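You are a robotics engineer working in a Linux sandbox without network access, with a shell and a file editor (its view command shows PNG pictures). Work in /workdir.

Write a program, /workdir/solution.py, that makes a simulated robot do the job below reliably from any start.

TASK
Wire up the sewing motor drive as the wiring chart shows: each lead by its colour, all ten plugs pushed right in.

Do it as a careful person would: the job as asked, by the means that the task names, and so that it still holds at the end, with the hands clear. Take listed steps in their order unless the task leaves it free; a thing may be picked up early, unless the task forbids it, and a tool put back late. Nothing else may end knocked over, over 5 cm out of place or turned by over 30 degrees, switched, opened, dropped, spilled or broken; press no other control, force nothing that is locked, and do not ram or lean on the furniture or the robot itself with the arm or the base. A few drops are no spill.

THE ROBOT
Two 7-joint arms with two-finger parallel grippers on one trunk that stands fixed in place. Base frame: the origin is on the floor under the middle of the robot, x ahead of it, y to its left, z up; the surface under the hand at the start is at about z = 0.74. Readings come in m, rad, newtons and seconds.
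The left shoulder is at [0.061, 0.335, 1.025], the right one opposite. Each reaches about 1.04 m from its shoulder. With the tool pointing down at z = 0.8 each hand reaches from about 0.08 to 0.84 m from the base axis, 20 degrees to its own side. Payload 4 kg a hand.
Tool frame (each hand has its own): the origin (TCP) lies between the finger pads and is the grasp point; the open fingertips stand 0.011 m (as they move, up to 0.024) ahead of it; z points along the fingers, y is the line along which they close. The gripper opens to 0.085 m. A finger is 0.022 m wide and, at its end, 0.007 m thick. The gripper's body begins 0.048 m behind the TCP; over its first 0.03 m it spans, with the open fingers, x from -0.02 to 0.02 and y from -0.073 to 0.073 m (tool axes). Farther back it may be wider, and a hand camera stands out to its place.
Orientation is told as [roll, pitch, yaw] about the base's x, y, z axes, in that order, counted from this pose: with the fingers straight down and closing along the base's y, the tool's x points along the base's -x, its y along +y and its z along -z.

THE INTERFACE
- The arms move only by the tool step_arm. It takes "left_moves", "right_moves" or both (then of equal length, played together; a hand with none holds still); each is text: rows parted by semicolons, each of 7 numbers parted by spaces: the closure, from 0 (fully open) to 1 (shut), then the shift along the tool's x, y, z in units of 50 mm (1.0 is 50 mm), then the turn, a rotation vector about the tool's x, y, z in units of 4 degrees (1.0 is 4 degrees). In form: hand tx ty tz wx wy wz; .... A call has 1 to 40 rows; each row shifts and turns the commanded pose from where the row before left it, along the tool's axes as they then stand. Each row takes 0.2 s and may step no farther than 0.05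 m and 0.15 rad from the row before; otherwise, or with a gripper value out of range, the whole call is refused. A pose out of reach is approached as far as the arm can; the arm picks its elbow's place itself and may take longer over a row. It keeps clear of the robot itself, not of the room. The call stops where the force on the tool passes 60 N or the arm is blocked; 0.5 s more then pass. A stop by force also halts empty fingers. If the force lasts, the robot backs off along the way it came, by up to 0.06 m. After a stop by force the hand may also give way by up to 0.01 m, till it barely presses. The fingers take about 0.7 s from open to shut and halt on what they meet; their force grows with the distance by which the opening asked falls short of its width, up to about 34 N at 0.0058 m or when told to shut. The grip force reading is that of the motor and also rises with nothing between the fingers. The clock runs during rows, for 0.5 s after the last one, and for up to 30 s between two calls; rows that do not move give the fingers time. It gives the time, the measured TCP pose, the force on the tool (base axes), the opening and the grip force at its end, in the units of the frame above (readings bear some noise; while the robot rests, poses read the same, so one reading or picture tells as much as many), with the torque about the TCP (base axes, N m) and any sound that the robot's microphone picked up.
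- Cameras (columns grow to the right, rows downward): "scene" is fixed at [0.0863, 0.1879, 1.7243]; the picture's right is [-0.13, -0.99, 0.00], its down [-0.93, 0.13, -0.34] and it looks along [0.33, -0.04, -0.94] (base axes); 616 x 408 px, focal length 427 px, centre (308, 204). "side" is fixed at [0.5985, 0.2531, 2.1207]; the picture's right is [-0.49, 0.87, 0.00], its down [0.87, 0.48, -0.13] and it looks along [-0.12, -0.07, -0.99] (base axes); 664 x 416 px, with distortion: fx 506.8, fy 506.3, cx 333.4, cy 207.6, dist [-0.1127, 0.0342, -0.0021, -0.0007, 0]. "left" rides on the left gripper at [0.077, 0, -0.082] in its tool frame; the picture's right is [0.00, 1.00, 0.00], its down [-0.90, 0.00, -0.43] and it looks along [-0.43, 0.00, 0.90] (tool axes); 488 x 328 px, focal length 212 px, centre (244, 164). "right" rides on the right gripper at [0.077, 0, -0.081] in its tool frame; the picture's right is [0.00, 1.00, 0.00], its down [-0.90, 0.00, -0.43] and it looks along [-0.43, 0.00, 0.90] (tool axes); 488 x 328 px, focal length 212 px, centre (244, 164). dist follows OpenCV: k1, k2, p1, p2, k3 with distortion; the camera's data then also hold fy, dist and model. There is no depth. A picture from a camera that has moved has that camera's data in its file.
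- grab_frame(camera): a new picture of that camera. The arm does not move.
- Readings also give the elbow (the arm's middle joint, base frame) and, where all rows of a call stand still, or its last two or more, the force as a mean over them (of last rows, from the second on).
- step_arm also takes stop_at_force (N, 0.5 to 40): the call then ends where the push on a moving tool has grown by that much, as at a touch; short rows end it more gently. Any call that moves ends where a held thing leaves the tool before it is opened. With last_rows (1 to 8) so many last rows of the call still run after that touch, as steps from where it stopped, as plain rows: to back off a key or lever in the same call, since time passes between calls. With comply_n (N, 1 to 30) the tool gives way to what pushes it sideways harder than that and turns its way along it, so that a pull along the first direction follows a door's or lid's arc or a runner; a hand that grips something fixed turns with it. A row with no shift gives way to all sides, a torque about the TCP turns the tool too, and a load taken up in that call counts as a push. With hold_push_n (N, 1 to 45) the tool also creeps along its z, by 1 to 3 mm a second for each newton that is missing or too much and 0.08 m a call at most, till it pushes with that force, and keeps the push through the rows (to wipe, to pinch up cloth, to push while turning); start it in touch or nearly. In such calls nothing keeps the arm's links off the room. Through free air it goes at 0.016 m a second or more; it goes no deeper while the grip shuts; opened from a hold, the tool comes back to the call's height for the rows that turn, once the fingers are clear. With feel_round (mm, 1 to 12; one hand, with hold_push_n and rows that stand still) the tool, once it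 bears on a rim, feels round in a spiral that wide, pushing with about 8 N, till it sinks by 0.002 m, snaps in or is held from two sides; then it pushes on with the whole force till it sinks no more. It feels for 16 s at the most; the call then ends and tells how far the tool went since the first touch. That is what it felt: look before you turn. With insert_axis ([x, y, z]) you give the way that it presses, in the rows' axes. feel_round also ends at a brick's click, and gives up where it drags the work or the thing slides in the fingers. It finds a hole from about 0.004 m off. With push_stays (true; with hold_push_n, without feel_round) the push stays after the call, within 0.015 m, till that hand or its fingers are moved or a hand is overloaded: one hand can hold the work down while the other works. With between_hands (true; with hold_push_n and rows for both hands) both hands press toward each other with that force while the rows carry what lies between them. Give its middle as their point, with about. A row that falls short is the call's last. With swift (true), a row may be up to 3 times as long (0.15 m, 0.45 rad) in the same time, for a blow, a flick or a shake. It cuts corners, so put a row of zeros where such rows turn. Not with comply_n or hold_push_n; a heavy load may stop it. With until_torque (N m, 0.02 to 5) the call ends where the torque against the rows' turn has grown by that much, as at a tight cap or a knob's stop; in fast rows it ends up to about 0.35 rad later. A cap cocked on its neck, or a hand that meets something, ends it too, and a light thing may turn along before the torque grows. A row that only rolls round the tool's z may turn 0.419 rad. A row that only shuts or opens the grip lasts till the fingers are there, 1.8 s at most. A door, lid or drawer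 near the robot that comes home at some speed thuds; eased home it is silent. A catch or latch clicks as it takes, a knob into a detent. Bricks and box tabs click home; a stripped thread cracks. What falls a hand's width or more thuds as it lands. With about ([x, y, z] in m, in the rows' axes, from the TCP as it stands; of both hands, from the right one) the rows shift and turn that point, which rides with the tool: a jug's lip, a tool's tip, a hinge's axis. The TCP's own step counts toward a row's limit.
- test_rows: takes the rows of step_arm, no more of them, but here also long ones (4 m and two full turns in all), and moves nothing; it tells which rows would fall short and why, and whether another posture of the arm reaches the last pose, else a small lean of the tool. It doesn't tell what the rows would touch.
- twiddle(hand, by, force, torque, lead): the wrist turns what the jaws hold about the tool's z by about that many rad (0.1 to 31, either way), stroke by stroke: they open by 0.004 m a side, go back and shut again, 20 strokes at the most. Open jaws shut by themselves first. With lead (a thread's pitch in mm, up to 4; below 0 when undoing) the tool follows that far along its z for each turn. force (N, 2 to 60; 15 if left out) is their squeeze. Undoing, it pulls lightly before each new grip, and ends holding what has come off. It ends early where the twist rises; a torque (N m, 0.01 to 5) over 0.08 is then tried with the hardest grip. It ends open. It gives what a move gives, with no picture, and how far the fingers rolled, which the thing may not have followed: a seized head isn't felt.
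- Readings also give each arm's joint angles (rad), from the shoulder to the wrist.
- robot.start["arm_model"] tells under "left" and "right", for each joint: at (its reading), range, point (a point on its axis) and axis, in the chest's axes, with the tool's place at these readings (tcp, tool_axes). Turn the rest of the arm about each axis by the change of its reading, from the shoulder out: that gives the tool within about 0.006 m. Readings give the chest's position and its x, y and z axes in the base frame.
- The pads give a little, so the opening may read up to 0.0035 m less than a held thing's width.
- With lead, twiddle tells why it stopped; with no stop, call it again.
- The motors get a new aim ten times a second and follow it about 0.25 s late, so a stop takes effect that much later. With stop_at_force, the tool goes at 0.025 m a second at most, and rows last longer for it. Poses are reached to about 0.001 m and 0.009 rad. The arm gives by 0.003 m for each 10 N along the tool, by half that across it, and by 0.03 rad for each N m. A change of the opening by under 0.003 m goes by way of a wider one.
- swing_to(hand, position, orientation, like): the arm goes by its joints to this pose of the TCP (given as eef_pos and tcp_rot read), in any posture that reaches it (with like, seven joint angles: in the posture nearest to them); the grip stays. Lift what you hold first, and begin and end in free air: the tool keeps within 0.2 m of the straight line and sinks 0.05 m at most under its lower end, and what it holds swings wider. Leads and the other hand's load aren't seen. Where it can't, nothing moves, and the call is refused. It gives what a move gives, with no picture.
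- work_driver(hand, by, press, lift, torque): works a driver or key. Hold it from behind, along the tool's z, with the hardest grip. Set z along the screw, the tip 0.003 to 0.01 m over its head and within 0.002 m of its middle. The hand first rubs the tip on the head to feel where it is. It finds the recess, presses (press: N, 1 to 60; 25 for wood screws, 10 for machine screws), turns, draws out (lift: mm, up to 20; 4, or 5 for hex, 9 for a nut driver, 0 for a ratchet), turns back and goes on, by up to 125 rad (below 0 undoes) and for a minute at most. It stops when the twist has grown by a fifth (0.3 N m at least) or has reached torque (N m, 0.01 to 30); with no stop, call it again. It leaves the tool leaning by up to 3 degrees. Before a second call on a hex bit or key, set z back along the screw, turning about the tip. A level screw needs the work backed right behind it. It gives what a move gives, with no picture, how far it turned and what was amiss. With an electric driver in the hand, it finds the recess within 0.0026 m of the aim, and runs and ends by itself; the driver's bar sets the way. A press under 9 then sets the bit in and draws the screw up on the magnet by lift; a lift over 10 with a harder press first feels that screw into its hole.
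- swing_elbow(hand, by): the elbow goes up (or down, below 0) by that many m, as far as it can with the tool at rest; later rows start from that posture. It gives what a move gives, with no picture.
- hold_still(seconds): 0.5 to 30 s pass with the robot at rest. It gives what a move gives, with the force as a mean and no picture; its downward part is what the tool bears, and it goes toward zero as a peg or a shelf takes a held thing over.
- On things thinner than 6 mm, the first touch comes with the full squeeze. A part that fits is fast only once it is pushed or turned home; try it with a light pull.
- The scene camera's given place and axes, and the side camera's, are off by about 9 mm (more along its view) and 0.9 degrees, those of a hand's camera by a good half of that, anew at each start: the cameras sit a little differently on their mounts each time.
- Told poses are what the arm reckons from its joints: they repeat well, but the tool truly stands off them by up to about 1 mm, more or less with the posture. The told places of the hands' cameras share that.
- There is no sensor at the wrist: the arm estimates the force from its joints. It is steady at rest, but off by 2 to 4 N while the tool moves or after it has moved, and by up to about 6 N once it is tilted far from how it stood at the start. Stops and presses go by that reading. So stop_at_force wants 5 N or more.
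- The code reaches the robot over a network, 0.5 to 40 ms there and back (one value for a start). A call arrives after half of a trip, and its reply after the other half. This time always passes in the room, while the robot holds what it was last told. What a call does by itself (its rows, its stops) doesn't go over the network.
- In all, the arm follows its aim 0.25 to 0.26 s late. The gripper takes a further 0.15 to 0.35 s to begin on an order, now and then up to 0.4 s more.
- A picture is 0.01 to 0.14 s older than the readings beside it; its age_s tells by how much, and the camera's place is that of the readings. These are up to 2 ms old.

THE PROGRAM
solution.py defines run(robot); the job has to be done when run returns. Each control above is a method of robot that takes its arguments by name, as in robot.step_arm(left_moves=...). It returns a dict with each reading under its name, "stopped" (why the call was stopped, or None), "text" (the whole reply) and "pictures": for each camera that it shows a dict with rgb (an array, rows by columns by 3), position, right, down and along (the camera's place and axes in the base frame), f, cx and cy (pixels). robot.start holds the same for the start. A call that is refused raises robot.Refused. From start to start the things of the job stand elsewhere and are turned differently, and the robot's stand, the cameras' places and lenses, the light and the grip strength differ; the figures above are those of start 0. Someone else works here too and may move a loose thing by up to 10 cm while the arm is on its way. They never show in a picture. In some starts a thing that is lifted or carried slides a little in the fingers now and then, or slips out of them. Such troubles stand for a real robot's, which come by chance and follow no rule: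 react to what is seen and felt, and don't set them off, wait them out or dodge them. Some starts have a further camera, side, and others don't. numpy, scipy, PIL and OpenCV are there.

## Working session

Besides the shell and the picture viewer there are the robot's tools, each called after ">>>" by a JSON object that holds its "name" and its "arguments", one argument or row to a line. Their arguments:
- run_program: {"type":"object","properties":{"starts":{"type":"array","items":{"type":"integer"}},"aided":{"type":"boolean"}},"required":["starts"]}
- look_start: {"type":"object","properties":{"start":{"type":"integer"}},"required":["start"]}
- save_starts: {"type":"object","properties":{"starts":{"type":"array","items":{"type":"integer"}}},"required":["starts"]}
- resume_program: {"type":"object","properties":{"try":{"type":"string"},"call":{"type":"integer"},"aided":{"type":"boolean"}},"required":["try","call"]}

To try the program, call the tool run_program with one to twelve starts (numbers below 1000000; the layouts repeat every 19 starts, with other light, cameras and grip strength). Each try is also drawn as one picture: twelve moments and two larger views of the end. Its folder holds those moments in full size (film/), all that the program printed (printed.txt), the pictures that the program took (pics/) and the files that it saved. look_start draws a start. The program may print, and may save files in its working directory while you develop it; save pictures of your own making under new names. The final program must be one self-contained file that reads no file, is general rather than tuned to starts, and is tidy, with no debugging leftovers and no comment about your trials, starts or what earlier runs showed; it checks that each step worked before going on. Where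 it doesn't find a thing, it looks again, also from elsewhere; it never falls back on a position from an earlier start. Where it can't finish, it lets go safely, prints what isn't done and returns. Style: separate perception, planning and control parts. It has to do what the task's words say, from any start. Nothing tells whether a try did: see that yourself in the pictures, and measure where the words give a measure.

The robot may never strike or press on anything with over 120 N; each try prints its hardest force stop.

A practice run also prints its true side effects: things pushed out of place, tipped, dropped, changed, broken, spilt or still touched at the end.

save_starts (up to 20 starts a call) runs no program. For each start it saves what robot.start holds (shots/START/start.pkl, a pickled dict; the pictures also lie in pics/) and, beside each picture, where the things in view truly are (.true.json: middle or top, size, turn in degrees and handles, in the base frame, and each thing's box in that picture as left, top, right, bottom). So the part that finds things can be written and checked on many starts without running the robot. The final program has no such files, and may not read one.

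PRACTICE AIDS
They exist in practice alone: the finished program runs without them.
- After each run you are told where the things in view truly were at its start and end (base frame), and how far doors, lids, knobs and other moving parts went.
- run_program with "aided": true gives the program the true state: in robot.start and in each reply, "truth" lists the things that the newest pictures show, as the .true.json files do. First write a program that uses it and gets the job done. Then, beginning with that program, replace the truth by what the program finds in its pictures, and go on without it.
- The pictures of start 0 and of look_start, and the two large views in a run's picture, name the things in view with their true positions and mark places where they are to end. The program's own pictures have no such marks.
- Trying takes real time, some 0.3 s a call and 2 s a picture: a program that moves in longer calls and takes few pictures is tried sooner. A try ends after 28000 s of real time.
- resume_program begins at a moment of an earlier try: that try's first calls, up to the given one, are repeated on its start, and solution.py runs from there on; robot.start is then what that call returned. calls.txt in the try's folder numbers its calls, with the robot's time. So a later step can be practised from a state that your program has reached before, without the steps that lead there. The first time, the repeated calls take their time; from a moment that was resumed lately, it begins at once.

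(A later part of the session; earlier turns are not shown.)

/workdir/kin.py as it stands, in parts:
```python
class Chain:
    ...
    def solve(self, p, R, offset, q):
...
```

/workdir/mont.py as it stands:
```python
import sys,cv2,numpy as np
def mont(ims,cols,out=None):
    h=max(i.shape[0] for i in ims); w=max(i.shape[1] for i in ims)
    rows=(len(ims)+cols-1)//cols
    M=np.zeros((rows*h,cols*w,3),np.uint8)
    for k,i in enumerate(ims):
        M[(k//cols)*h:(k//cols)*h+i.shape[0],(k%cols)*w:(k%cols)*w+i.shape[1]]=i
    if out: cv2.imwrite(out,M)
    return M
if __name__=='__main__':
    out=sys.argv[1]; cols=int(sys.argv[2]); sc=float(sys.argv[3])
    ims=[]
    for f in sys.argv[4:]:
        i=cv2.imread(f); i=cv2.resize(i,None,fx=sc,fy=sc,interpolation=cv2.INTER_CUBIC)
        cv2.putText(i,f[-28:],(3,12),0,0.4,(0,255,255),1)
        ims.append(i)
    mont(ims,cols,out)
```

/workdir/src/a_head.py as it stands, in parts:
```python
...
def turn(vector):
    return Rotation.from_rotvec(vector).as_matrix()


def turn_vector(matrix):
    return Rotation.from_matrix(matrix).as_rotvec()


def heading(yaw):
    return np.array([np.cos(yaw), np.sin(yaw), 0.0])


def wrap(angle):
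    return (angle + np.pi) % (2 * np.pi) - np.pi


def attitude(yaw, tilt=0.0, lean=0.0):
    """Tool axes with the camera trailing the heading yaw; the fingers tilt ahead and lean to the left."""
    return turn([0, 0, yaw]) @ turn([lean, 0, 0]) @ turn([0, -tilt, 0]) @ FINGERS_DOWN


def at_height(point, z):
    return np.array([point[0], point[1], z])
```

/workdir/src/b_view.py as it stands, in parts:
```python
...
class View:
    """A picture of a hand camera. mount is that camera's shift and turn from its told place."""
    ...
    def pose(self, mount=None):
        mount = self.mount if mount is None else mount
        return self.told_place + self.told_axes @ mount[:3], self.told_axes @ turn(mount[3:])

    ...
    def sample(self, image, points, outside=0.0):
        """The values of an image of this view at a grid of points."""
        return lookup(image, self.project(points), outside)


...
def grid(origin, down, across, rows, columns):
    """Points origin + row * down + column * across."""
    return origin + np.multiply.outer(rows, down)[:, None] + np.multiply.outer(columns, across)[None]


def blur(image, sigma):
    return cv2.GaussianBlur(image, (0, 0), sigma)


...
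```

View /workdir/view/a.png

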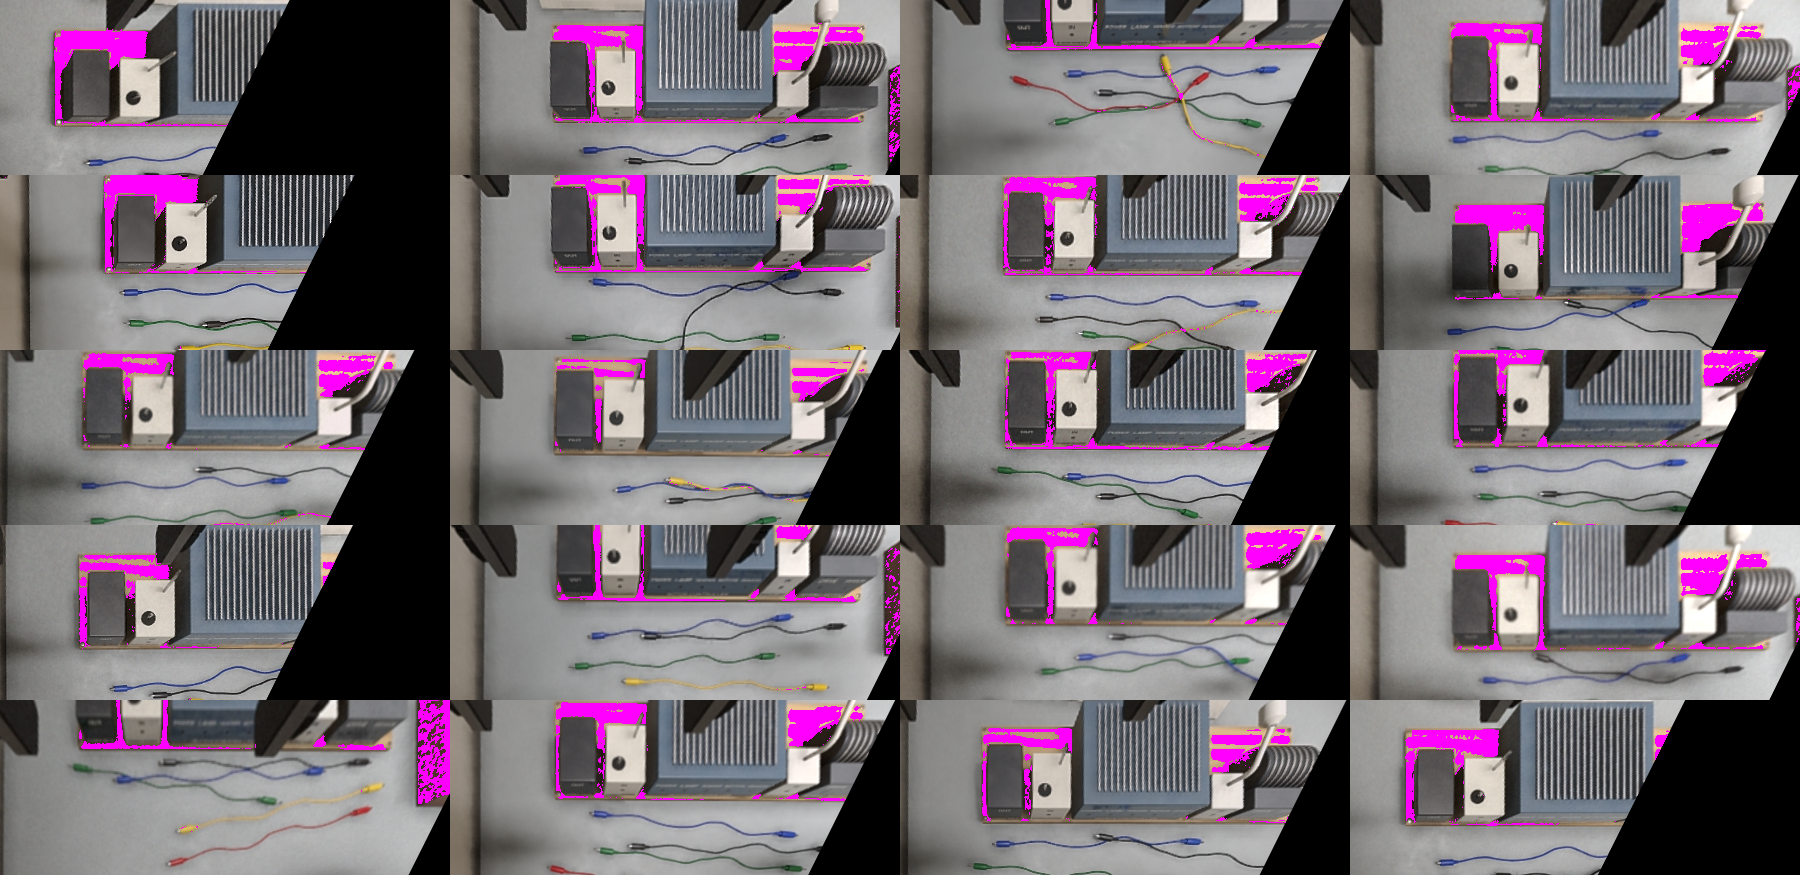

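```bash
cd /workdir; cat > src/c_board.py <<'E'


# ------------------------------------------------------------------ perception: the board

@dataclass
class Edge:
    """A level line across the robot's front: through point, its normal at the heading yaw."""
    point: np.ndarray
    yaw: float
    left: float = 0.0
    right: float = 0.0

    @property
    def inward(self):
        return heading(self.yaw)

    @property
    def along(self):
        return heading(self.yaw + np.pi / 2)

    def at(self, along, out=0.0, z=TABLE_Z):
        return at_height(self.point + along * self.along - out * self.inward, z)

    def out_of(self, points):
        return (self.point - points) @ self.inward

    def along_of(self, points):
        return (points - self.point) @ self.along


def table_colour(view):
    """The colour of the bare table, from the part of it below the camera."""
    place, _ = view.pose()
    span = np.arange(-1.0, 1.0, 0.02) * (place[2] - TABLE_Z)
    points = grid(at_height(place, TABLE_Z), [1, 0, 0], [0, 1, 0], 0.35 * span + 0.03, span)
    values = view.sample(view.rgb, points, -1e4).reshape(-1, 3)
    values = values[values.min(1) > 0]
    values = values[values.sum(1) >= np.percentile(values.sum(1), 50)]
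    return np.median(values, 0).astype(np.float32)


def find_board(views, white):
    """The wooden board's front edge with its two ends, or None."""
    step = 0.002
    outs, alongs = np.arange(-0.30, 0.25, step), np.arange(-0.65, 0.65, step)
    best = None
    woods = [woodiness(view.rgb / white) for view in views]
    for yaw in np.radians(np.arange(-15, 15.1, 0.5)):
        edge = Edge(np.array([0.55, 0.05, TABLE_Z + 0.008]), yaw)
        points = grid(edge.point, -edge.inward, edge.along, outs, alongs)
        wood = np.max([view.sample(image, points) for view, image in zip(views, woods)], 0)
        ridge = np.clip(wood[:-7] - wood[7:], 0, 0.15)
        row = int(np.argmax(ridge.sum(1)))
        if best is None or ridge[row].sum() > best[0].sum():
            best = ridge[row], Edge(edge.at(0.0, outs[row] + 0.004), yaw)
    ridge, edge = best
    found = ndimage.uniform_filter1d(ridge, 5) > 0.05
    found = ndimage.binary_closing(ndimage.binary_opening(found, np.ones(5)), np.ones(13))
    runs, count = ndimage.label(found)
    lengths = np.bincount(runs)[1:] * step
    long = np.isin(runs, np.flatnonzero(lengths > 0.05) + 1)
    if count == 0 or long.sum() * step < 0.4:
        return None
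    edge.right, edge.left = alongs[long][[0, -1]]
    return edge


def woodiness(flat):
    hue, saturation, value = cv2.split(cv2.cvtColor(blur(flat, 0.7), cv2.COLOR_RGB2HSV))
    return (saturation * (np.abs(hue - 33) < 15) * (value > 0.2)).astype(np.float32)
E
cat > src/k_arm.py <<'E'


# ------------------------------------------------------------------ planning: the arm's postures

class Chain:
    """Kinematics of one arm."""

    def __init__(self, start, side):
        model = start["arm_model"][side]
        chest, origin = np.array(start["chest axes"]).T, np.array(start["chest position"])
        self.at = np.array(model["at"])
        self.limits = np.array(model["range"])
        self.points = np.array(model["point"]) @ chest.T + origin
        self.axes = np.array(model["axis"]) @ chest.T
        self.tcp = chest @ np.array(model["tcp"]) + origin
        self.tool = chest @ np.array(model["tool_axes"]).T
        self.shoulder = self.points[1]
        self.wrist_in_tool = self.tool.T @ (self.points[5] - self.tcp)

    def reach(self, place, axes):
        """From the shoulder to the wrist."""
        return place + axes @ self.wrist_in_tool - self.shoulder

    def forward(self, angles):
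        whole, shift = np.eye(3), np.zeros(3)
        points, axes = [], []
        for point, axis, step in zip(self.points, self.axes, turn(self.axes * (angles - self.at)[:, None])):
            points.append(whole @ point + shift)
            axes.append(whole @ axis)
            shift = shift + whole @ (point - step @ point)
            whole = whole @ step
        return whole @ self.tcp + shift, whole @ self.tool, np.array(points), np.array(axes)

    def posture(self, place, axes):
        """Joint angles with the elbow up and a little to the right, and the wrist bent back, or None.

        In this posture the hand turns far both ways, and the left elbow stays off the wall.
        """
        reach = self.reach(place, axes)
        left = np.cross(UP, reach) / np.linalg.norm(reach[:2])
        offset = -np.interp(np.linalg.norm(reach), [0.55, 0.73], [0.13, 0.03])
        angles = np.array([np.arctan2(reach[1], reach[0]) * self.axes[0, 2], 0.6, 0, 1.8, 0, 0.7, 0])
        for _ in range(80):
            tcp, tool, points, joints = self.forward(angles)
            error = np.r_[place - tcp, 0.3 * turn_vector(axes @ tool.T),
                          offset - left @ (points[3] - self.shoulder)]
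            if np.abs(error).max() < 3e-4:
                break
            swivel = np.cross(joints, points[3] - points) @ left * (np.arange(7) < 3)
            slopes = np.vstack([np.cross(joints, tcp - points).T, 0.3 * joints.T, swivel])
            change = np.linalg.solve(slopes.T @ slopes + 1e-4 * np.eye(7), slopes.T @ error)
            angles += change * min(1.0, 0.4 / np.abs(change).max())
        else:
            return None
        if wrap(angles[1]) < 0:
            angles = angles * [1, -1, 1, 1, 1, 1, 1] + np.pi * np.array([1, 0, 1, 0, 0, 0, 0])
        if wrap(angles[5]) > 0:
            angles = angles * [1, 1, 1, 1, 1, -1, 1] + np.pi * np.array([0, 0, 0, 0, 1, 0, 1])
        return wrap(angles)

    def margin(self, angles):
        return min((angles - self.limits[:, 0]).min(), (self.limits[:, 1] - angles).min())
E
cat > src/m_arm.py <<'E'


# ------------------------------------------------------------------ control: one arm

class Arm:
    """One arm with its hand and camera. place and axes are the commanded pose of the tool."""

    def __init__(self, robot, side):
        self.robot, self.side = robot, side
        self.chain = Chain(robot.start, side)
        self.reply = robot.start
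        self.place, self.axes = self.measured()
        self.width = OPEN_WIDTH
        self.mount = np.zeros(6)

    def read(self, name):
        return np.array(self.reply[f"{self.side}_{name}"])

    def measured(self):
        return self.read("eef_pos"), Rotation.from_euler("xyz", self.read("tcp_rot")).as_matrix() @ FINGERS_DOWN

    def rows(self, poses, step):
        """Rows that lead in straight lines through the poses."""
        rows, start, start_axes = [], self.place, self.axes
        for place, axes in poses:
            twist = turn_vector(start_axes.T @ axes)
            count = int(max(1, np.ceil(np.linalg.norm(place - start) / step), np.ceil(np.linalg.norm(twist) / 0.148)))
            for index in range(count):
                shift = (start_axes @ turn(twist * index / count)).T @ (place - start) / count
                rows.append(np.r_[shift / 0.05, np.degrees(twist / count) / 4])
            start, start_axes = place, axes
        return rows

    def text(self, rows):
        closure = 1 - self.width / OPEN_WIDTH
        return "; ".join(" ".join(f"{value:.5f}" for value in (closure, *row)) for row in rows)

    def play(self, rows, **options):
        self.reply = self.robot.step_arm(**{f"{self.side}_moves": self.text(rows)}, **options)
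        return self.reply["stopped"] is None and "out of reach" not in self.reply["text"]

    def move(self, *poses, width=None, step=0.048, rest=0, **options):
        """Go through the poses. False if the arm was stopped or fell short."""
        if width is not None:
            self.width = width
        rows = self.rows(poses, step) + [np.zeros(6)] * rest
        for first in range(0, len(rows), 40):
            if not self.play(rows[first:first + 40], **options):
                self.place, self.axes = self.measured()
                return False
        self.place, self.axes = poses[-1]
        return True

    def swing(self, place, axes):
        """Go to a pose by the joints, into the working posture."""
        self.reply = self.robot.swing_to(
            hand=self.side, position=place.tolist(),
            orientation=Rotation.from_matrix(axes @ FINGERS_DOWN).as_euler("xyz").tolist(),
            like=self.chain.posture(place, axes).tolist())
        self.place, self.axes = (place, axes) if self.reply["stopped"] is None else self.measured()

    def look(self):
        return View(self.robot.grab_frame(camera=self.side)["pictures"][self.side], self.mount)
E
cat > lib.py <<'E'
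import glob,pickle,sys
for _f in sorted(glob.glob('/workdir/src/[a-y]*.py')): exec(compile(open(_f).read(),_f,'exec'))
from mont import mont
np.set_printoptions(precision=4,suppress=True,linewidth=200)
E
cat > t7.py <<'E'
from lib import *
for s in range(0,39):
    st=pickle.load(open(f'shots/{s}/start.pkl','rb'))
    vs=[View(st['pictures'][k],np.zeros(6)) for k in('left','right')]
    e=find_board(vs,table_colour(vs[0]))
    print(s,e and (e.point[0].round(3),np.degrees(e.yaw).round(1),e.at(e.left)[1].round(3),e.at(e.right)[1].round(3),round(e.left-e.right,3)))
for side,y,yaw in (('left',0.2,-0.3),('right',-0.3,0.3)):
  C=Chain(st,side)
  for p,t in (((0.42,y,0.93),0.5),((0.45,y,0.93),0.7),((0.47,y,0.93),0.8),((0.47,y*0.5,0.93),0.8)):
    q=C.posture(np.array(p),attitude(yaw,t)); print(side,p,t,q,C.margin(q) if q is not None else 0)
E
python3 t7.py | sed 's/np.float64//g'
```

```text
0 ((0.498), (-1.0), (0.449), (-0.177), (0.626))
1 ((0.554), (1.0), (0.348), (-0.28), (0.628))
2 ((0.504), (0.0), (0.346), (-0.272), (0.618))
3 ((0.558), (-0.5), (0.344), (-0.544), (0.888))
4 ((0.35), (0.0), (0.568), (-0.568), (1.136))
5 ((0.498), (-1.0), (0.397), (-0.219), (0.616))
6 ((0.5), (-1.5), (0.353), (-0.275), (0.628))
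7 ((0.6), (-0.5), (0.348), (-0.272), (0.62))
8 ((0.552), (-0.5), (0.358), (-0.272), (0.63))
9 ((0.552), (0.5), (0.34), (-0.272), (0.612))
10 ((0.554), (0.0), (0.344), (-0.282), (0.626))
11 ((0.5), (-1.0), (0.345), (-0.271), (0.616))
12 ((0.55), (0.0), (0.348), (-0.268), (0.616))
13 ((0.648), (0.0), (0.394), (-0.226), (0.62))
14 ((0.5), (1.0), (0.341), (-0.387), (0.728))
15 ((0.55), (-1.0), (0.348), (-0.274), (0.622))
16 ((0.546), (-0.5), (0.406), (-0.214), (0.62))
17 ((0.496), (0.5), (0.394), (-0.226), (0.62))
18 ((0.538), (1.0), (0.338), (-0.272), (0.61))
19 ((0.496), (-1.0), (0.441), (-0.167), (0.608))
20 ((0.55), (0.5), (0.348), (-0.274), (0.622))
21 ((0.498), (0.5), (0.354), (-0.264), (0.618))
22 ((0.552), (-1.5), (0.348), (-0.27), (0.618))
23 ((0.648), (0.5), (0.349), (-0.493), (0.842))
24 ((0.494), (-1.0), (0.397), (-0.217), (0.614))
25 ((0.498), (1.0), (0.347), (-0.281), (0.628))
26 ((0.592), (-0.5), (0.34), (-0.258), (0.598))
27 ((0.542), (-1.5), (0.346), (-0.266), (0.612))
28 ((0.55), (-1.0), (0.346), (-0.482), (0.828))
29 ((0.55), (0.0), (0.342), (-0.276), (0.618))
30 ((0.504), (-0.5), (0.354), (-0.282), (0.636))
31 ((0.55), (-1.5), (0.348), (-0.266), (0.614))
32 ((0.648), (1.0), (0.392), (-0.226), (0.618))
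33 ((0.504), (0.0), (0.35), (-0.278), (0.628))
34 ((0.552), (-0.5), (0.356), (-0.278), (0.634))
35 ((0.56), (0.0), (0.396), (-0.432), (0.828))
36 ((0.504), (0.5), (0.394), (-0.22), (0.614))
37 ((0.554), (1.0), (0.334), (-0.276), (0.61))
38 ((0.496), (-0.5), (0.444), (-0.382), (0.826))
left (0.42, 0.2, 0.93) 0.5 [ 1.6513  0.3116  1.5813  2.4004  2.0625 -0.4372  1.0841] 0.1303552220595332
left (0.45, 0.2, 0.93) 0.7 [ 1.4568  0.3398  1.4178  2.5212  1.1778 -0.4518  1.9674] 0.009507810999382471
left (0.47, 0.2, 0.93) 0.8 [ 1.2684  0.3829  1.2458  2.5674  0.8392 -0.5919  2.296 ] -0.03662977104217724
left (0.47, 0.1, 0.93) 0.8 [ 1.512   0.4359  1.08    2.4259  0.4633 -0.3283  2.3067] 0.10481872063849629
right (0.42, -0.3, 0.93) 0.5 [-1.2718  0.3504 -1.4551  2.3824 -2.2509 -0.3184 -0.5879] 0.1483786608468538
right (0.45, -0.3, 0.93) 0.7 [-1.1759  0.3754 -1.2694  2.4944 -0.7131 -0.2028 -2.0373] 0.0363709632074487
right (0.47, -0.3, 0.93) 0.8 [-1.0509  0.4156 -1.1051  2.5344 -0.1866 -0.3561 -2.51  ] -0.0036580493327065255
right (0.47, -0.15, 0.93) 0.8 [-0.2826  0.4437 -1.0325  2.4576 -0.962  -0.6848 -2.2921] 0.07311698016517276
```

```bash
cd /workdir && ls && ls src runs && cat lib.py && cat src/a_head.py src/b_view.py src/c_board.py
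```

```text
base.py
base2.py
kin.py
lib.py
mont.py
pics
runs
shots
solution.py
src
start0
t1.py
t2.py
t3.py
t4.py
t5.py
t6.py
t7.py
view
runs:
002_start0
003_start0
004_start0
005_start0

src:
a_head.py
b_view.py
c_board.py
k_arm.py
m_arm.py
import glob,pickle,sys
for _f in sorted(glob.glob('/workdir/src/[a-y]*.py')): exec(compile(open(_f).read(),_f,'exec'))
from mont import mont
np.set_printoptions(precision=4,suppress=True,linewidth=200)
"""Wire up the sewing motor drive: ten plugs, each into the socket that the chart shows."""
from dataclasses import dataclass, field

import cv2
import numpy as np
from scipy import ndimage
from scipy.optimize import least_squares
from scipy.spatial.transform import Rotation

# The workplace and its parts (m).
TABLE_Z = 0.74
COLOURS = ("black", "blue", "yellow", "red", "green")
BODY_RADIUS = 0.0065
BODY_LENGTH = 0.024
BOOT_LENGTH = 0.012
CABLE_RADIUS = 0.002
LYING_Z = TABLE_Z + BODY_RADIUS

# The hand (m, tool frame).
OPEN_WIDTH = 0.0852
CAMERA_IN_TOOL = np.array([0.077, 0.0, -0.0813])
CAMERA_AXES = np.array([[0.0, 1.0, 0.0], [-0.9026, 0.0, -0.4305], [-0.4305, 0.0, 0.9026]]).T
FINGERS_DOWN = np.diag([-1.0, 1.0, -1.0])
UP = np.array([0.0, 0.0, 1.0])


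class Trouble(Exception):
    """A step that did not work and that cannot be mended."""


# ------------------------------------------------------------------ geometry

def turn(vector):
    return Rotation.from_rotvec(vector).as_matrix()


def turn_vector(matrix):
    return Rotation.from_matrix(matrix).as_rotvec()


def heading(yaw):
    return np.array([np.cos(yaw), np.sin(yaw), 0.0])


def wrap(angle):
    return (angle + np.pi) % (2 * np.pi) - np.pi


def attitude(yaw, tilt=0.0, lean=0.0):
    """Tool axes with the camera trailing the heading yaw; the fingers tilt ahead and lean to the left."""
    return turn([0, 0, yaw]) @ turn([lean, 0, 0]) @ turn([0, -tilt, 0]) @ FINGERS_DOWN


def at_height(point, z):
    return np.array([point[0], point[1], z])


# ------------------------------------------------------------------ perception: cameras

class View:
    """A picture of a hand camera. mount is that camera's shift and turn from its told place."""

    def __init__(self, picture, mount):
        self.rgb = np.asarray(picture["rgb"], np.float32)
        self.focal = np.array([picture["f"], picture.get("fy", picture["f"])])
        self.centre = np.array([picture["cx"], picture["cy"]]) - 0.5
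        self.told_place = np.array(picture["position"])
        axes = np.array([picture["right"], picture["down"], picture["along"]]).T
        self.told_axes = Rotation.from_matrix(axes).as_matrix()
        self.mount = mount

    def pose(self, mount=None):
        mount = self.mount if mount is None else mount
        return self.told_place + self.told_axes @ mount[:3], self.told_axes @ turn(mount[3:])

    def tool(self):
        """Place and axes of the tool that carried the camera."""
        axes = self.told_axes @ CAMERA_AXES.T
        return self.told_place - axes @ CAMERA_IN_TOOL, axes

    def project(self, points, mount=None):
        place, axes = self.pose(mount)
        local = (points - place) @ axes
        return local[..., :2] / np.maximum(local[..., 2:], 1e-3) * self.focal + self.centre

    def on_plane(self, pixels, point, normal):
        place, axes = self.pose()
        flat = (np.asarray(pixels, float) - self.centre) / self.focal
        rays = np.concatenate([flat, np.ones_like(flat[..., :1])], -1) @ axes.T
        return place + rays * (((point - place) @ normal) / (rays @ normal))[..., None]

    def sample(self, image, points, outside=0.0):
        """The values of an image of this view at a grid of points."""
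        return lookup(image, self.project(points), outside)


def lookup(image, pixels, outside=0.0):
    pixels = np.clip(pixels, -1e4, 1e4).astype(np.float32)
    return cv2.remap(image, pixels[..., 0], pixels[..., 1], cv2.INTER_LINEAR,
                     borderMode=cv2.BORDER_CONSTANT, borderValue=(outside,) * 4)


def grid(origin, down, across, rows, columns):
    """Points origin + row * down + column * across."""
    return origin + np.multiply.outer(rows, down)[:, None] + np.multiply.outer(columns, across)[None]


def blur(image, sigma):
    return cv2.GaussianBlur(image, (0, 0), sigma)


def disc(radius):
    return cv2.getStructuringElement(cv2.MORPH_ELLIPSE, (2 * int(radius) + 1,) * 2)


# ------------------------------------------------------------------ perception: the board

@dataclass
class Edge:
    """A level line across the robot's front: through point, its normal at the heading yaw."""
    point: np.ndarray
    yaw: float
    left: float = 0.0
    right: float = 0.0

    @property
    def inward(self):
        return heading(self.yaw)

    @property
    def along(self):
        return heading(self.yaw + np.pi / 2)

    def at(self, along, out=0.0, z=TABLE_Z):
        return at_height(self.point + along * self.along - out * self.inward, z)

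    def out_of(self, points):
        return (self.point - points) @ self.inward

    def along_of(self, points):
        return (points - self.point) @ self.along


def table_colour(view):
    """The colour of the bare table, from the part of it below the camera."""
    place, _ = view.pose()
    span = np.arange(-1.0, 1.0, 0.02) * (place[2] - TABLE_Z)
    points = grid(at_height(place, TABLE_Z), [1, 0, 0], [0, 1, 0], 0.35 * span + 0.03, span)
    values = view.sample(view.rgb, points, -1e4).reshape(-1, 3)
    values = values[values.min(1) > 0]
    values = values[values.sum(1) >= np.percentile(values.sum(1), 50)]
    return np.median(values, 0).astype(np.float32)


def find_board(views, white):
    """The wooden board's front edge with its two ends, or None."""
    step = 0.002
    outs, alongs = np.arange(-0.30, 0.25, step), np.arange(-0.65, 0.65, step)
    best = None
    woods = [woodiness(view.rgb / white) for view in views]
    for yaw in np.radians(np.arange(-15, 15.1, 0.5)):
        edge = Edge(np.array([0.55, 0.05, TABLE_Z + 0.008]), yaw)
        points = grid(edge.point, -edge.inward, edge.along, outs, alongs)
        wood = np.max([view.sample(image, points) for view, image in zip(views, woods)], 0)
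        ridge = np.clip(wood[:-7] - wood[7:], 0, 0.15)
        row = int(np.argmax(ridge.sum(1)))
        if best is None or ridge[row].sum() > best[0].sum():
            best = ridge[row], Edge(edge.at(0.0, outs[row] + 0.004), yaw)
    ridge, edge = best
    found = ndimage.uniform_filter1d(ridge, 5) > 0.05
    found = ndimage.binary_closing(ndimage.binary_opening(found, np.ones(5)), np.ones(13))
    runs, count = ndimage.label(found)
    lengths = np.bincount(runs)[1:] * step
    long = np.isin(runs, np.flatnonzero(lengths > 0.05) + 1)
    if count == 0 or long.sum() * step < 0.4:
        return None
    edge.right, edge.left = alongs[long][[0, -1]]
    return edge


def woodiness(flat):
    hue, saturation, value = cv2.split(cv2.cvtColor(blur(flat, 0.7), cv2.COLOR_RGB2HSV))
    return (saturation * (np.abs(hue - 33) < 15) * (value > 0.2)).astype(np.float32)
```

```bash
cd /workdir && cat src/k_arm.py src/m_arm.py && cat base2.py && cat solution.py | head -150
```

```text
# ------------------------------------------------------------------ planning: the arm's postures

class Chain:
    """Kinematics of one arm."""

    def __init__(self, start, side):
        model = start["arm_model"][side]
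        chest, origin = np.array(start["chest axes"]).T, np.array(start["chest position"])
        self.at = np.array(model["at"])
        self.limits = np.array(model["range"])
        self.points = np.array(model["point"]) @ chest.T + origin
        self.axes = np.array(model["axis"]) @ chest.T
        self.tcp = chest @ np.array(model["tcp"]) + origin
        self.tool = chest @ np.array(model["tool_axes"]).T
        self.shoulder = self.points[1]
        self.wrist_in_tool = self.tool.T @ (self.points[5] - self.tcp)

    def reach(self, place, axes):
        """From the shoulder to the wrist."""
        return place + axes @ self.wrist_in_tool - self.shoulder

    def forward(self, angles):
        whole, shift = np.eye(3), np.zeros(3)
        points, axes = [], []
        for point, axis, step in zip(self.points, self.axes, turn(self.axes * (angles - self.at)[:, None])):
            points.append(whole @ point + shift)
            axes.append(whole @ axis)
            shift = shift + whole @ (point - step @ point)
            whole = whole @ step
        return whole @ self.tcp + shift, whole @ self.tool, np.array(points), np.array(axes)

    def posture(self, place, axes):
        """Joint angles with the elbow up and a little to the right, and the wrist bent back, or None.

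        In this posture the hand turns far both ways, and the left elbow stays off the wall.
        """
        reach = self.reach(place, axes)
        left = np.cross(UP, reach) / np.linalg.norm(reach[:2])
        offset = -np.interp(np.linalg.norm(reach), [0.55, 0.73], [0.13, 0.03])
        angles = np.array([np.arctan2(reach[1], reach[0]) * self.axes[0, 2], 0.6, 0, 1.8, 0, 0.7, 0])
        for _ in range(80):
            tcp, tool, points, joints = self.forward(angles)
            error = np.r_[place - tcp, 0.3 * turn_vector(axes @ tool.T),
                          offset - left @ (points[3] - self.shoulder)]
            if np.abs(error).max() < 3e-4:
                break
            swivel = np.cross(joints, points[3] - points) @ left * (np.arange(7) < 3)
            slopes = np.vstack([np.cross(joints, tcp - points).T, 0.3 * joints.T, swivel])
            change = np.linalg.solve(slopes.T @ slopes + 1e-4 * np.eye(7), slopes.T @ error)
            angles += change * min(1.0, 0.4 / np.abs(change).max())
        else:
            return None
        if wrap(angles[1]) < 0:
            angles = angles * [1, -1, 1, 1, 1, 1, 1] + np.pi * np.array([1, 0, 1, 0, 0, 0, 0])
        if wrap(angles[5]) > 0:
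            angles = angles * [1, 1, 1, 1, 1, -1, 1] + np.pi * np.array([0, 0, 0, 0, 1, 0, 1])
        return wrap(angles)

    def margin(self, angles):
        return min((angles - self.limits[:, 0]).min(), (self.limits[:, 1] - angles).min())


# ------------------------------------------------------------------ control: one arm

class Arm:
    """One arm with its hand and camera. place and axes are the commanded pose of the tool."""

    def __init__(self, robot, side):
        self.robot, self.side = robot, side
        self.chain = Chain(robot.start, side)
        self.reply = robot.start
        self.place, self.axes = self.measured()
        self.width = OPEN_WIDTH
        self.mount = np.zeros(6)

    def read(self, name):
        return np.array(self.reply[f"{self.side}_{name}"])

    def measured(self):
        return self.read("eef_pos"), Rotation.from_euler("xyz", self.read("tcp_rot")).as_matrix() @ FINGERS_DOWN

    def rows(self, poses, step):
        """Rows that lead in straight lines through the poses."""
        rows, start, start_axes = [], self.place, self.axes
        for place, axes in poses:
            twist = turn_vector(start_axes.T @ axes)
            count = int(max(1, np.ceil(np.linalg.norm(place - start) / step), np.ceil(np.linalg.norm(twist) / 0.148)))
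            for index in range(count):
                shift = (start_axes @ turn(twist * index / count)).T @ (place - start) / count
                rows.append(np.r_[shift / 0.05, np.degrees(twist / count) / 4])
            start, start_axes = place, axes
        return rows

    def text(self, rows):
        closure = 1 - self.width / OPEN_WIDTH
        return "; ".join(" ".join(f"{value:.5f}" for value in (closure, *row)) for row in rows)

    def play(self, rows, **options):
        self.reply = self.robot.step_arm(**{f"{self.side}_moves": self.text(rows)}, **options)
        return self.reply["stopped"] is None and "out of reach" not in self.reply["text"]

    def move(self, *poses, width=None, step=0.048, rest=0, **options):
        """Go through the poses. False if the arm was stopped or fell short."""
        if width is not None:
            self.width = width
        rows = self.rows(poses, step) + [np.zeros(6)] * rest
        for first in range(0, len(rows), 40):
            if not self.play(rows[first:first + 40], **options):
                self.place, self.axes = self.measured()
                return False
        self.place, self.axes = poses[-1]
        return True

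    def swing(self, place, axes):
        """Go to a pose by the joints, into the working posture."""
        self.reply = self.robot.swing_to(
            hand=self.side, position=place.tolist(),
            orientation=Rotation.from_matrix(axes @ FINGERS_DOWN).as_euler("xyz").tolist(),
            like=self.chain.posture(place, axes).tolist())
        self.place, self.axes = (place, axes) if self.reply["stopped"] is None else self.measured()

    def look(self):
        return View(self.robot.grab_frame(camera=self.side)["pictures"][self.side], self.mount)
def plugs(truth,col):
    lead=[t for t in truth if t['name']==col+' lead'][0]
    out=[]
    for t in truth:
        if t['name']==col+' plug':
            c=np.array(t['centre']); k=min(lead['corners'],key=lambda q:np.linalg.norm(c-q))
            a=np.radians(t['yaw']+90); d=np.array([np.cos(a),np.sin(a),0])
            if d@(c-k)<0: d=-d
            out.append((c,d))
    return sorted(out,key=lambda q:-q[0][1])
class Arm2(Arm):
    def __init__(s,robot,side):
        super().__init__(robot,side); s.cmd=(s.p,s.R); s.chain=Chain(robot.start,side)
    def rows(s,p,R,step=0.04,turn=0.14,grip=None):
        if grip is not None: s.grip=grip
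        p0,Ra=s.cmd
        rv=Rot.from_matrix(Ra.T@R).as_rotvec()
        n=int(max(1,np.ceil(np.linalg.norm(p-p0)/step),np.ceil(np.linalg.norm(rv)/turn)))
        out=[]
        for k in range(n):
            Rk=Ra@Rot.from_rotvec(rv*k/n).as_matrix()
            d=Rk.T@(p-p0)/n/0.05
            out.append([s.grip,*d,*(np.degrees(rv/n)/4)])
        s.cmd=(p,R)
        return out
    def go(s,p,R,step=0.04,turn=0.14,grip=None,**k):
        p=np.array(p,float)
        r=s.play(s.rows(p,R,step,turn,grip),**k)
        s.say('go',p,R); return r
    def say(s,w,p=None,R=None):
        r=s.last
        if p is None: p,R=s.cmd
        ex=[l for l in r['text'].split('\n') if not l.startswith(('right_','chest','left_','time_s')) and 'joints allow' not in l]
        print(r['time_s'],s.side[0],w,p.round(3),'err',((s.p-p)*1000).round(1),np.round(Rot.from_matrix(s.R@R.T).as_rotvec()*1000),'F',r[s.side+'_ft_force'],'w',r[s.side+'_gripper_width'],r[s.side+'_grip_force'],np.round(r[s.side+'_joint angles'],1),r['stopped'] or '',*ex)
    def swing(s,p,R,off=-0.12):
        p=np.array(p,float)
        q=s.chain.postures(p,R,off)[1]
        s.last=s.r.swing_to(hand=s.side,position=list(map(float,p)),orientation=list(map(float,rpy_of(R))),like=list(map(float,q)))
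        s.cmd=(p,R); s.say('swing')
import numpy as np, cv2, pickle
from scipy.spatial.transform import Rotation as Rot
R0=np.diag([-1.,1,-1])
def rot_of(rpy): return Rot.from_euler('xyz',rpy).as_matrix()@R0
def rpy_of(R): return Rot.from_matrix(R@R0).as_euler('xyz')
def down(yaw=0,tilt=0):
    # tilt>0: fingers point forward (along heading yaw)
    return Rot.from_euler('z',yaw).as_matrix()@Rot.from_euler('y',-tilt).as_matrix()@R0
class Arm:
    def __init__(s,robot,side):
        s.r=robot; s.side=side; s.last=robot.start; s.grip=0.0
    @property
    def p(s): return np.array(s.last[s.side+'_eef_pos'])
    @property
    def R(s): return rot_of(s.last[s.side+'_tcp_rot'])
    def rows(s,p,R,step=0.04,turn=0.14,grip=None):
        if grip is not None: s.grip=grip
        p0,Ra=s.p,s.R
        rv=Rot.from_matrix(Ra.T@R).as_rotvec()
        n=int(max(1,np.ceil(np.linalg.norm(p-p0)/step),np.ceil(np.linalg.norm(rv)/turn)))
        out=[]
        for k in range(n):
            Rk=Ra@Rot.from_rotvec(rv*k/n).as_matrix()
            d=Rk.T@(p-p0)/n/0.05
            out.append([s.grip,*d,*(np.degrees(rv/n)/4)])
        return out
    def play(s,rows,**k):
        t='; '.join(' '.join('%.5f'%v for v in r) for r in rows)
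        s.last=s.r.step_arm(**{s.side+'_moves':t},**k)
        return s.last
    def go(s,p,R,step=0.04,turn=0.14,grip=None,**k):
        p=np.array(p,float)
        r=s.play(s.rows(p,R,step,turn,grip),**k)
        print(s.side,'go',p.round(4),'->',s.p,'rot err',np.round(Rot.from_matrix(s.R@R.T).as_rotvec(),4),r['stopped'],r[s.side+'_ft_force'],r[s.side+'_joint angles'],list(r.get('pictures',{})))
        return r
    def look(s):
        r=s.r.grab_frame(camera=s.side)
        return r['pictures'][s.side]
class Chain:
    def __init__(self, start, side):
        m = start["arm_model"][side]
        axes = np.array(start["chest axes"]).T
        origin = np.array(start["chest position"])
        self.at = np.array(m["at"]); self.limits = np.array(m["range"])
        self.points = np.array(m["point"]) @ axes.T + origin
        self.axes = np.array(m["axis"]) @ axes.T
        self.tcp = axes @ np.array(m["tcp"]) + origin
        self.tool = axes @ np.array(m["tool_axes"]).T
        self.shoulder = self.points[1]
        self.wrist = self.tool.T @ (self.points[5] - self.tcp)
    def forward(self, q):
        turns = Rot.from_rotvec(self.axes * (q - self.at)[:, None]).as_matrix()
        R, t = np.eye(3), np.zeros(3)
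        points, axes = [], []
        for point, axis, turn in zip(self.points, self.axes, turns):
            points.append(R @ point + t); axes.append(R @ axis)
            t = t + R @ (point - turn @ point); R = R @ turn
        return R @ self.tcp + t, R @ self.tool, np.array(points), np.array(axes)
    def solve(self, p, R, offset, q):
        reach = p + R @ self.wrist - self.shoulder
        left = np.cross([0, 0, 1.], reach); left /= np.linalg.norm(left)
        q = np.array(q, float)
        for _ in range(60):
            tcp, tool, points, axes = self.forward(q)
            err = np.r_[p - tcp, 0.3 * Rot.from_matrix(R @ tool.T).as_rotvec(), offset - left @ (points[3] - self.shoulder)]
            if np.abs(err).max() < 3e-4: return q
            swing = np.cross(axes, points[3] - points) @ left; swing[3:] = 0
            J = np.vstack([np.cross(axes, tcp - points).T, 0.3 * axes.T, swing])
            dq = np.linalg.solve(J.T @ J + 1e-4 * np.eye(7), J.T @ err)
            q += dq * min(1, 0.4 / np.abs(dq).max())
        return None
    def postures(self, p, R, offset):
        reach = p + R @ self.wrist - self.shoulder
        az = np.arctan2(reach[1], reach[0]) * self.axes[0][2]
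        q = self.solve(p, R, offset, [az, 0.6, 0, 1.8, 0, 0.7, 0])
        if q is None: return []
        if q[1] < 0: q = q * [1, -1, 1, 1, 1, 1, 1] + [np.pi, 0, np.pi, 0, 0, 0, 0]
        flip = q * [1, 1, 1, 1, 1, -1, 1] + [0, 0, 0, 0, np.pi, 0, np.pi]
        return [(a + np.pi) % (2 * np.pi) - np.pi for a in (q, flip)]
    def margin(self, q):
        return min((q - self.limits[:, 0]).min(), (self.limits[:, 1] - q).min())
def plugs(truth,col):
    lead=[t for t in truth if t['name']==col+' lead'][0]
    out=[]
    for t in truth:
        if t['name']==col+' plug':
            c=np.array(t['centre']); k=min(lead['corners'],key=lambda q:np.linalg.norm(c-q))
            a=np.radians(t['yaw']+90); d=np.array([np.cos(a),np.sin(a),0])
            if d@(c-k)<0: d=-d
            out.append((c,d))
    return sorted(out,key=lambda q:-q[0][1])
class Arm2(Arm):
    def __init__(s,robot,side):
        super().__init__(robot,side); s.cmd=(s.p,s.R); s.chain=Chain(robot.start,side)
    def rows(s,p,R,step=0.04,turn=0.14,grip=None):
        if grip is not None: s.grip=grip
        p0,Ra=s.cmd
        rv=Rot.from_matrix(Ra.T@R).as_rotvec()
        n=int(max(1,np.ceil(np.linalg.norm(p-p0)/step),np.ceil(np.linalg.norm(rv)/turn)))
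        out=[]
        for k in range(n):
            Rk=Ra@Rot.from_rotvec(rv*k/n).as_matrix()
            d=Rk.T@(p-p0)/n/0.05
            out.append([s.grip,*d,*(np.degrees(rv/n)/4)])
        s.cmd=(p,R)
        return out
    def go(s,p,R,step=0.04,turn=0.14,grip=None,**k):
        p=np.array(p,float)
        r=s.play(s.rows(p,R,step,turn,grip),**k)
        s.say('go',p,R); return r
    def say(s,w,p=None,R=None):
        r=s.last
        if p is None: p,R=s.cmd
        ex=[l for l in r['text'].split('\n') if not l.startswith(('right_','chest','left_','time_s')) and 'joints allow' not in l]
        print(r['time_s'],s.side[0],w,p.round(3),'err',((s.p-p)*1000).round(1),np.round(Rot.from_matrix(s.R@R.T).as_rotvec()*1000),'F',r[s.side+'_ft_force'],'w',r[s.side+'_gripper_width'],r[s.side+'_grip_force'],np.round(r[s.side+'_joint angles'],1),r['stopped'] or '',*ex)
    def swing(s,p,R,off=-0.12):
        p=np.array(p,float)
        q=s.chain.postures(p,R,off)[1]
        s.last=s.r.swing_to(hand=s.side,position=list(map(float,p)),orientation=list(map(float,rpy_of(R))),like=list(map(float,q)))
        s.cmd=(p,R); s.say('swing')
def run(robot):
    L=Arm2(robot,'left'); Rr=Arm2(robot,'right')
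    tilt=np.radians(8)
    Rr.go([0.35,-0.4,1.05],down(0,0))
    L.swing([0.42,0.3,1.02],down(0,0))
    X=np.array([1.,0,0])
    quiet=L.say; 
    for col,S,half in (('green',np.array([0.5045,0.0795,0.7835]),0.025),('blue',np.array([0.5045,0.1595,0.7835]),0.023)):
        L.say=lambda *a:None
        L.go([0.40,0.25,0.92],down(0,0),grip=0.7)
        tr=robot.grab_frame(camera='left')['truth']
        c,d=plugs(tr,col)[0]
        G=np.array([0,0,0.019])
        R=down(np.arctan2(d[1],d[0]),tilt)
        g=c+(0.020-half)*d; g[2]=0.7465
        L.go(g-R@G+[0,0,0.05],R,grip=0.72)
        L.go(g-R@G,R,step=0.01)
        L.go(g-R@G,R,grip=1)
        L.go(g-R@G+[0,0,0.07],R,step=0.015)
        ahead=2*half-0.020
        def true(r):
            t=[t for t in r['truth'] if t['name']==col+' plug']
            t=min(t,key=lambda t:np.linalg.norm(t['centre']-L.p))
            return t['centre'],t['tilt'],'inhand',((t['centre']-L.p)@L.R*1000).round(1)
        R=down(0,tilt)
        L.go(S-(ahead+0.02)*X-R@G+[0,0,0.03],R,step=0.02)
        robot.grab_frame(camera='left')
        for dy,dz,pitch,mode in [(0,0,0,0),(0,.002,0,0),(0,-.002,0,0),(.002,0,0,0),(-.002,0,0,0),(0,.003,0,0),(0,-.003,0,0),(.003,0,0,0),(-.003,0,0,0),(0,0,6,0),(0,.004,0,1),(.003,-.003,0,1),(0,0,12,0),(0,0,-5,0)]:
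            R=down(0,tilt+np.radians(pitch)); a=down(0,np.radians(pitch))@[-1,0,0]
            P=S+[0,dy,dz]-ahead*a-R@G
```

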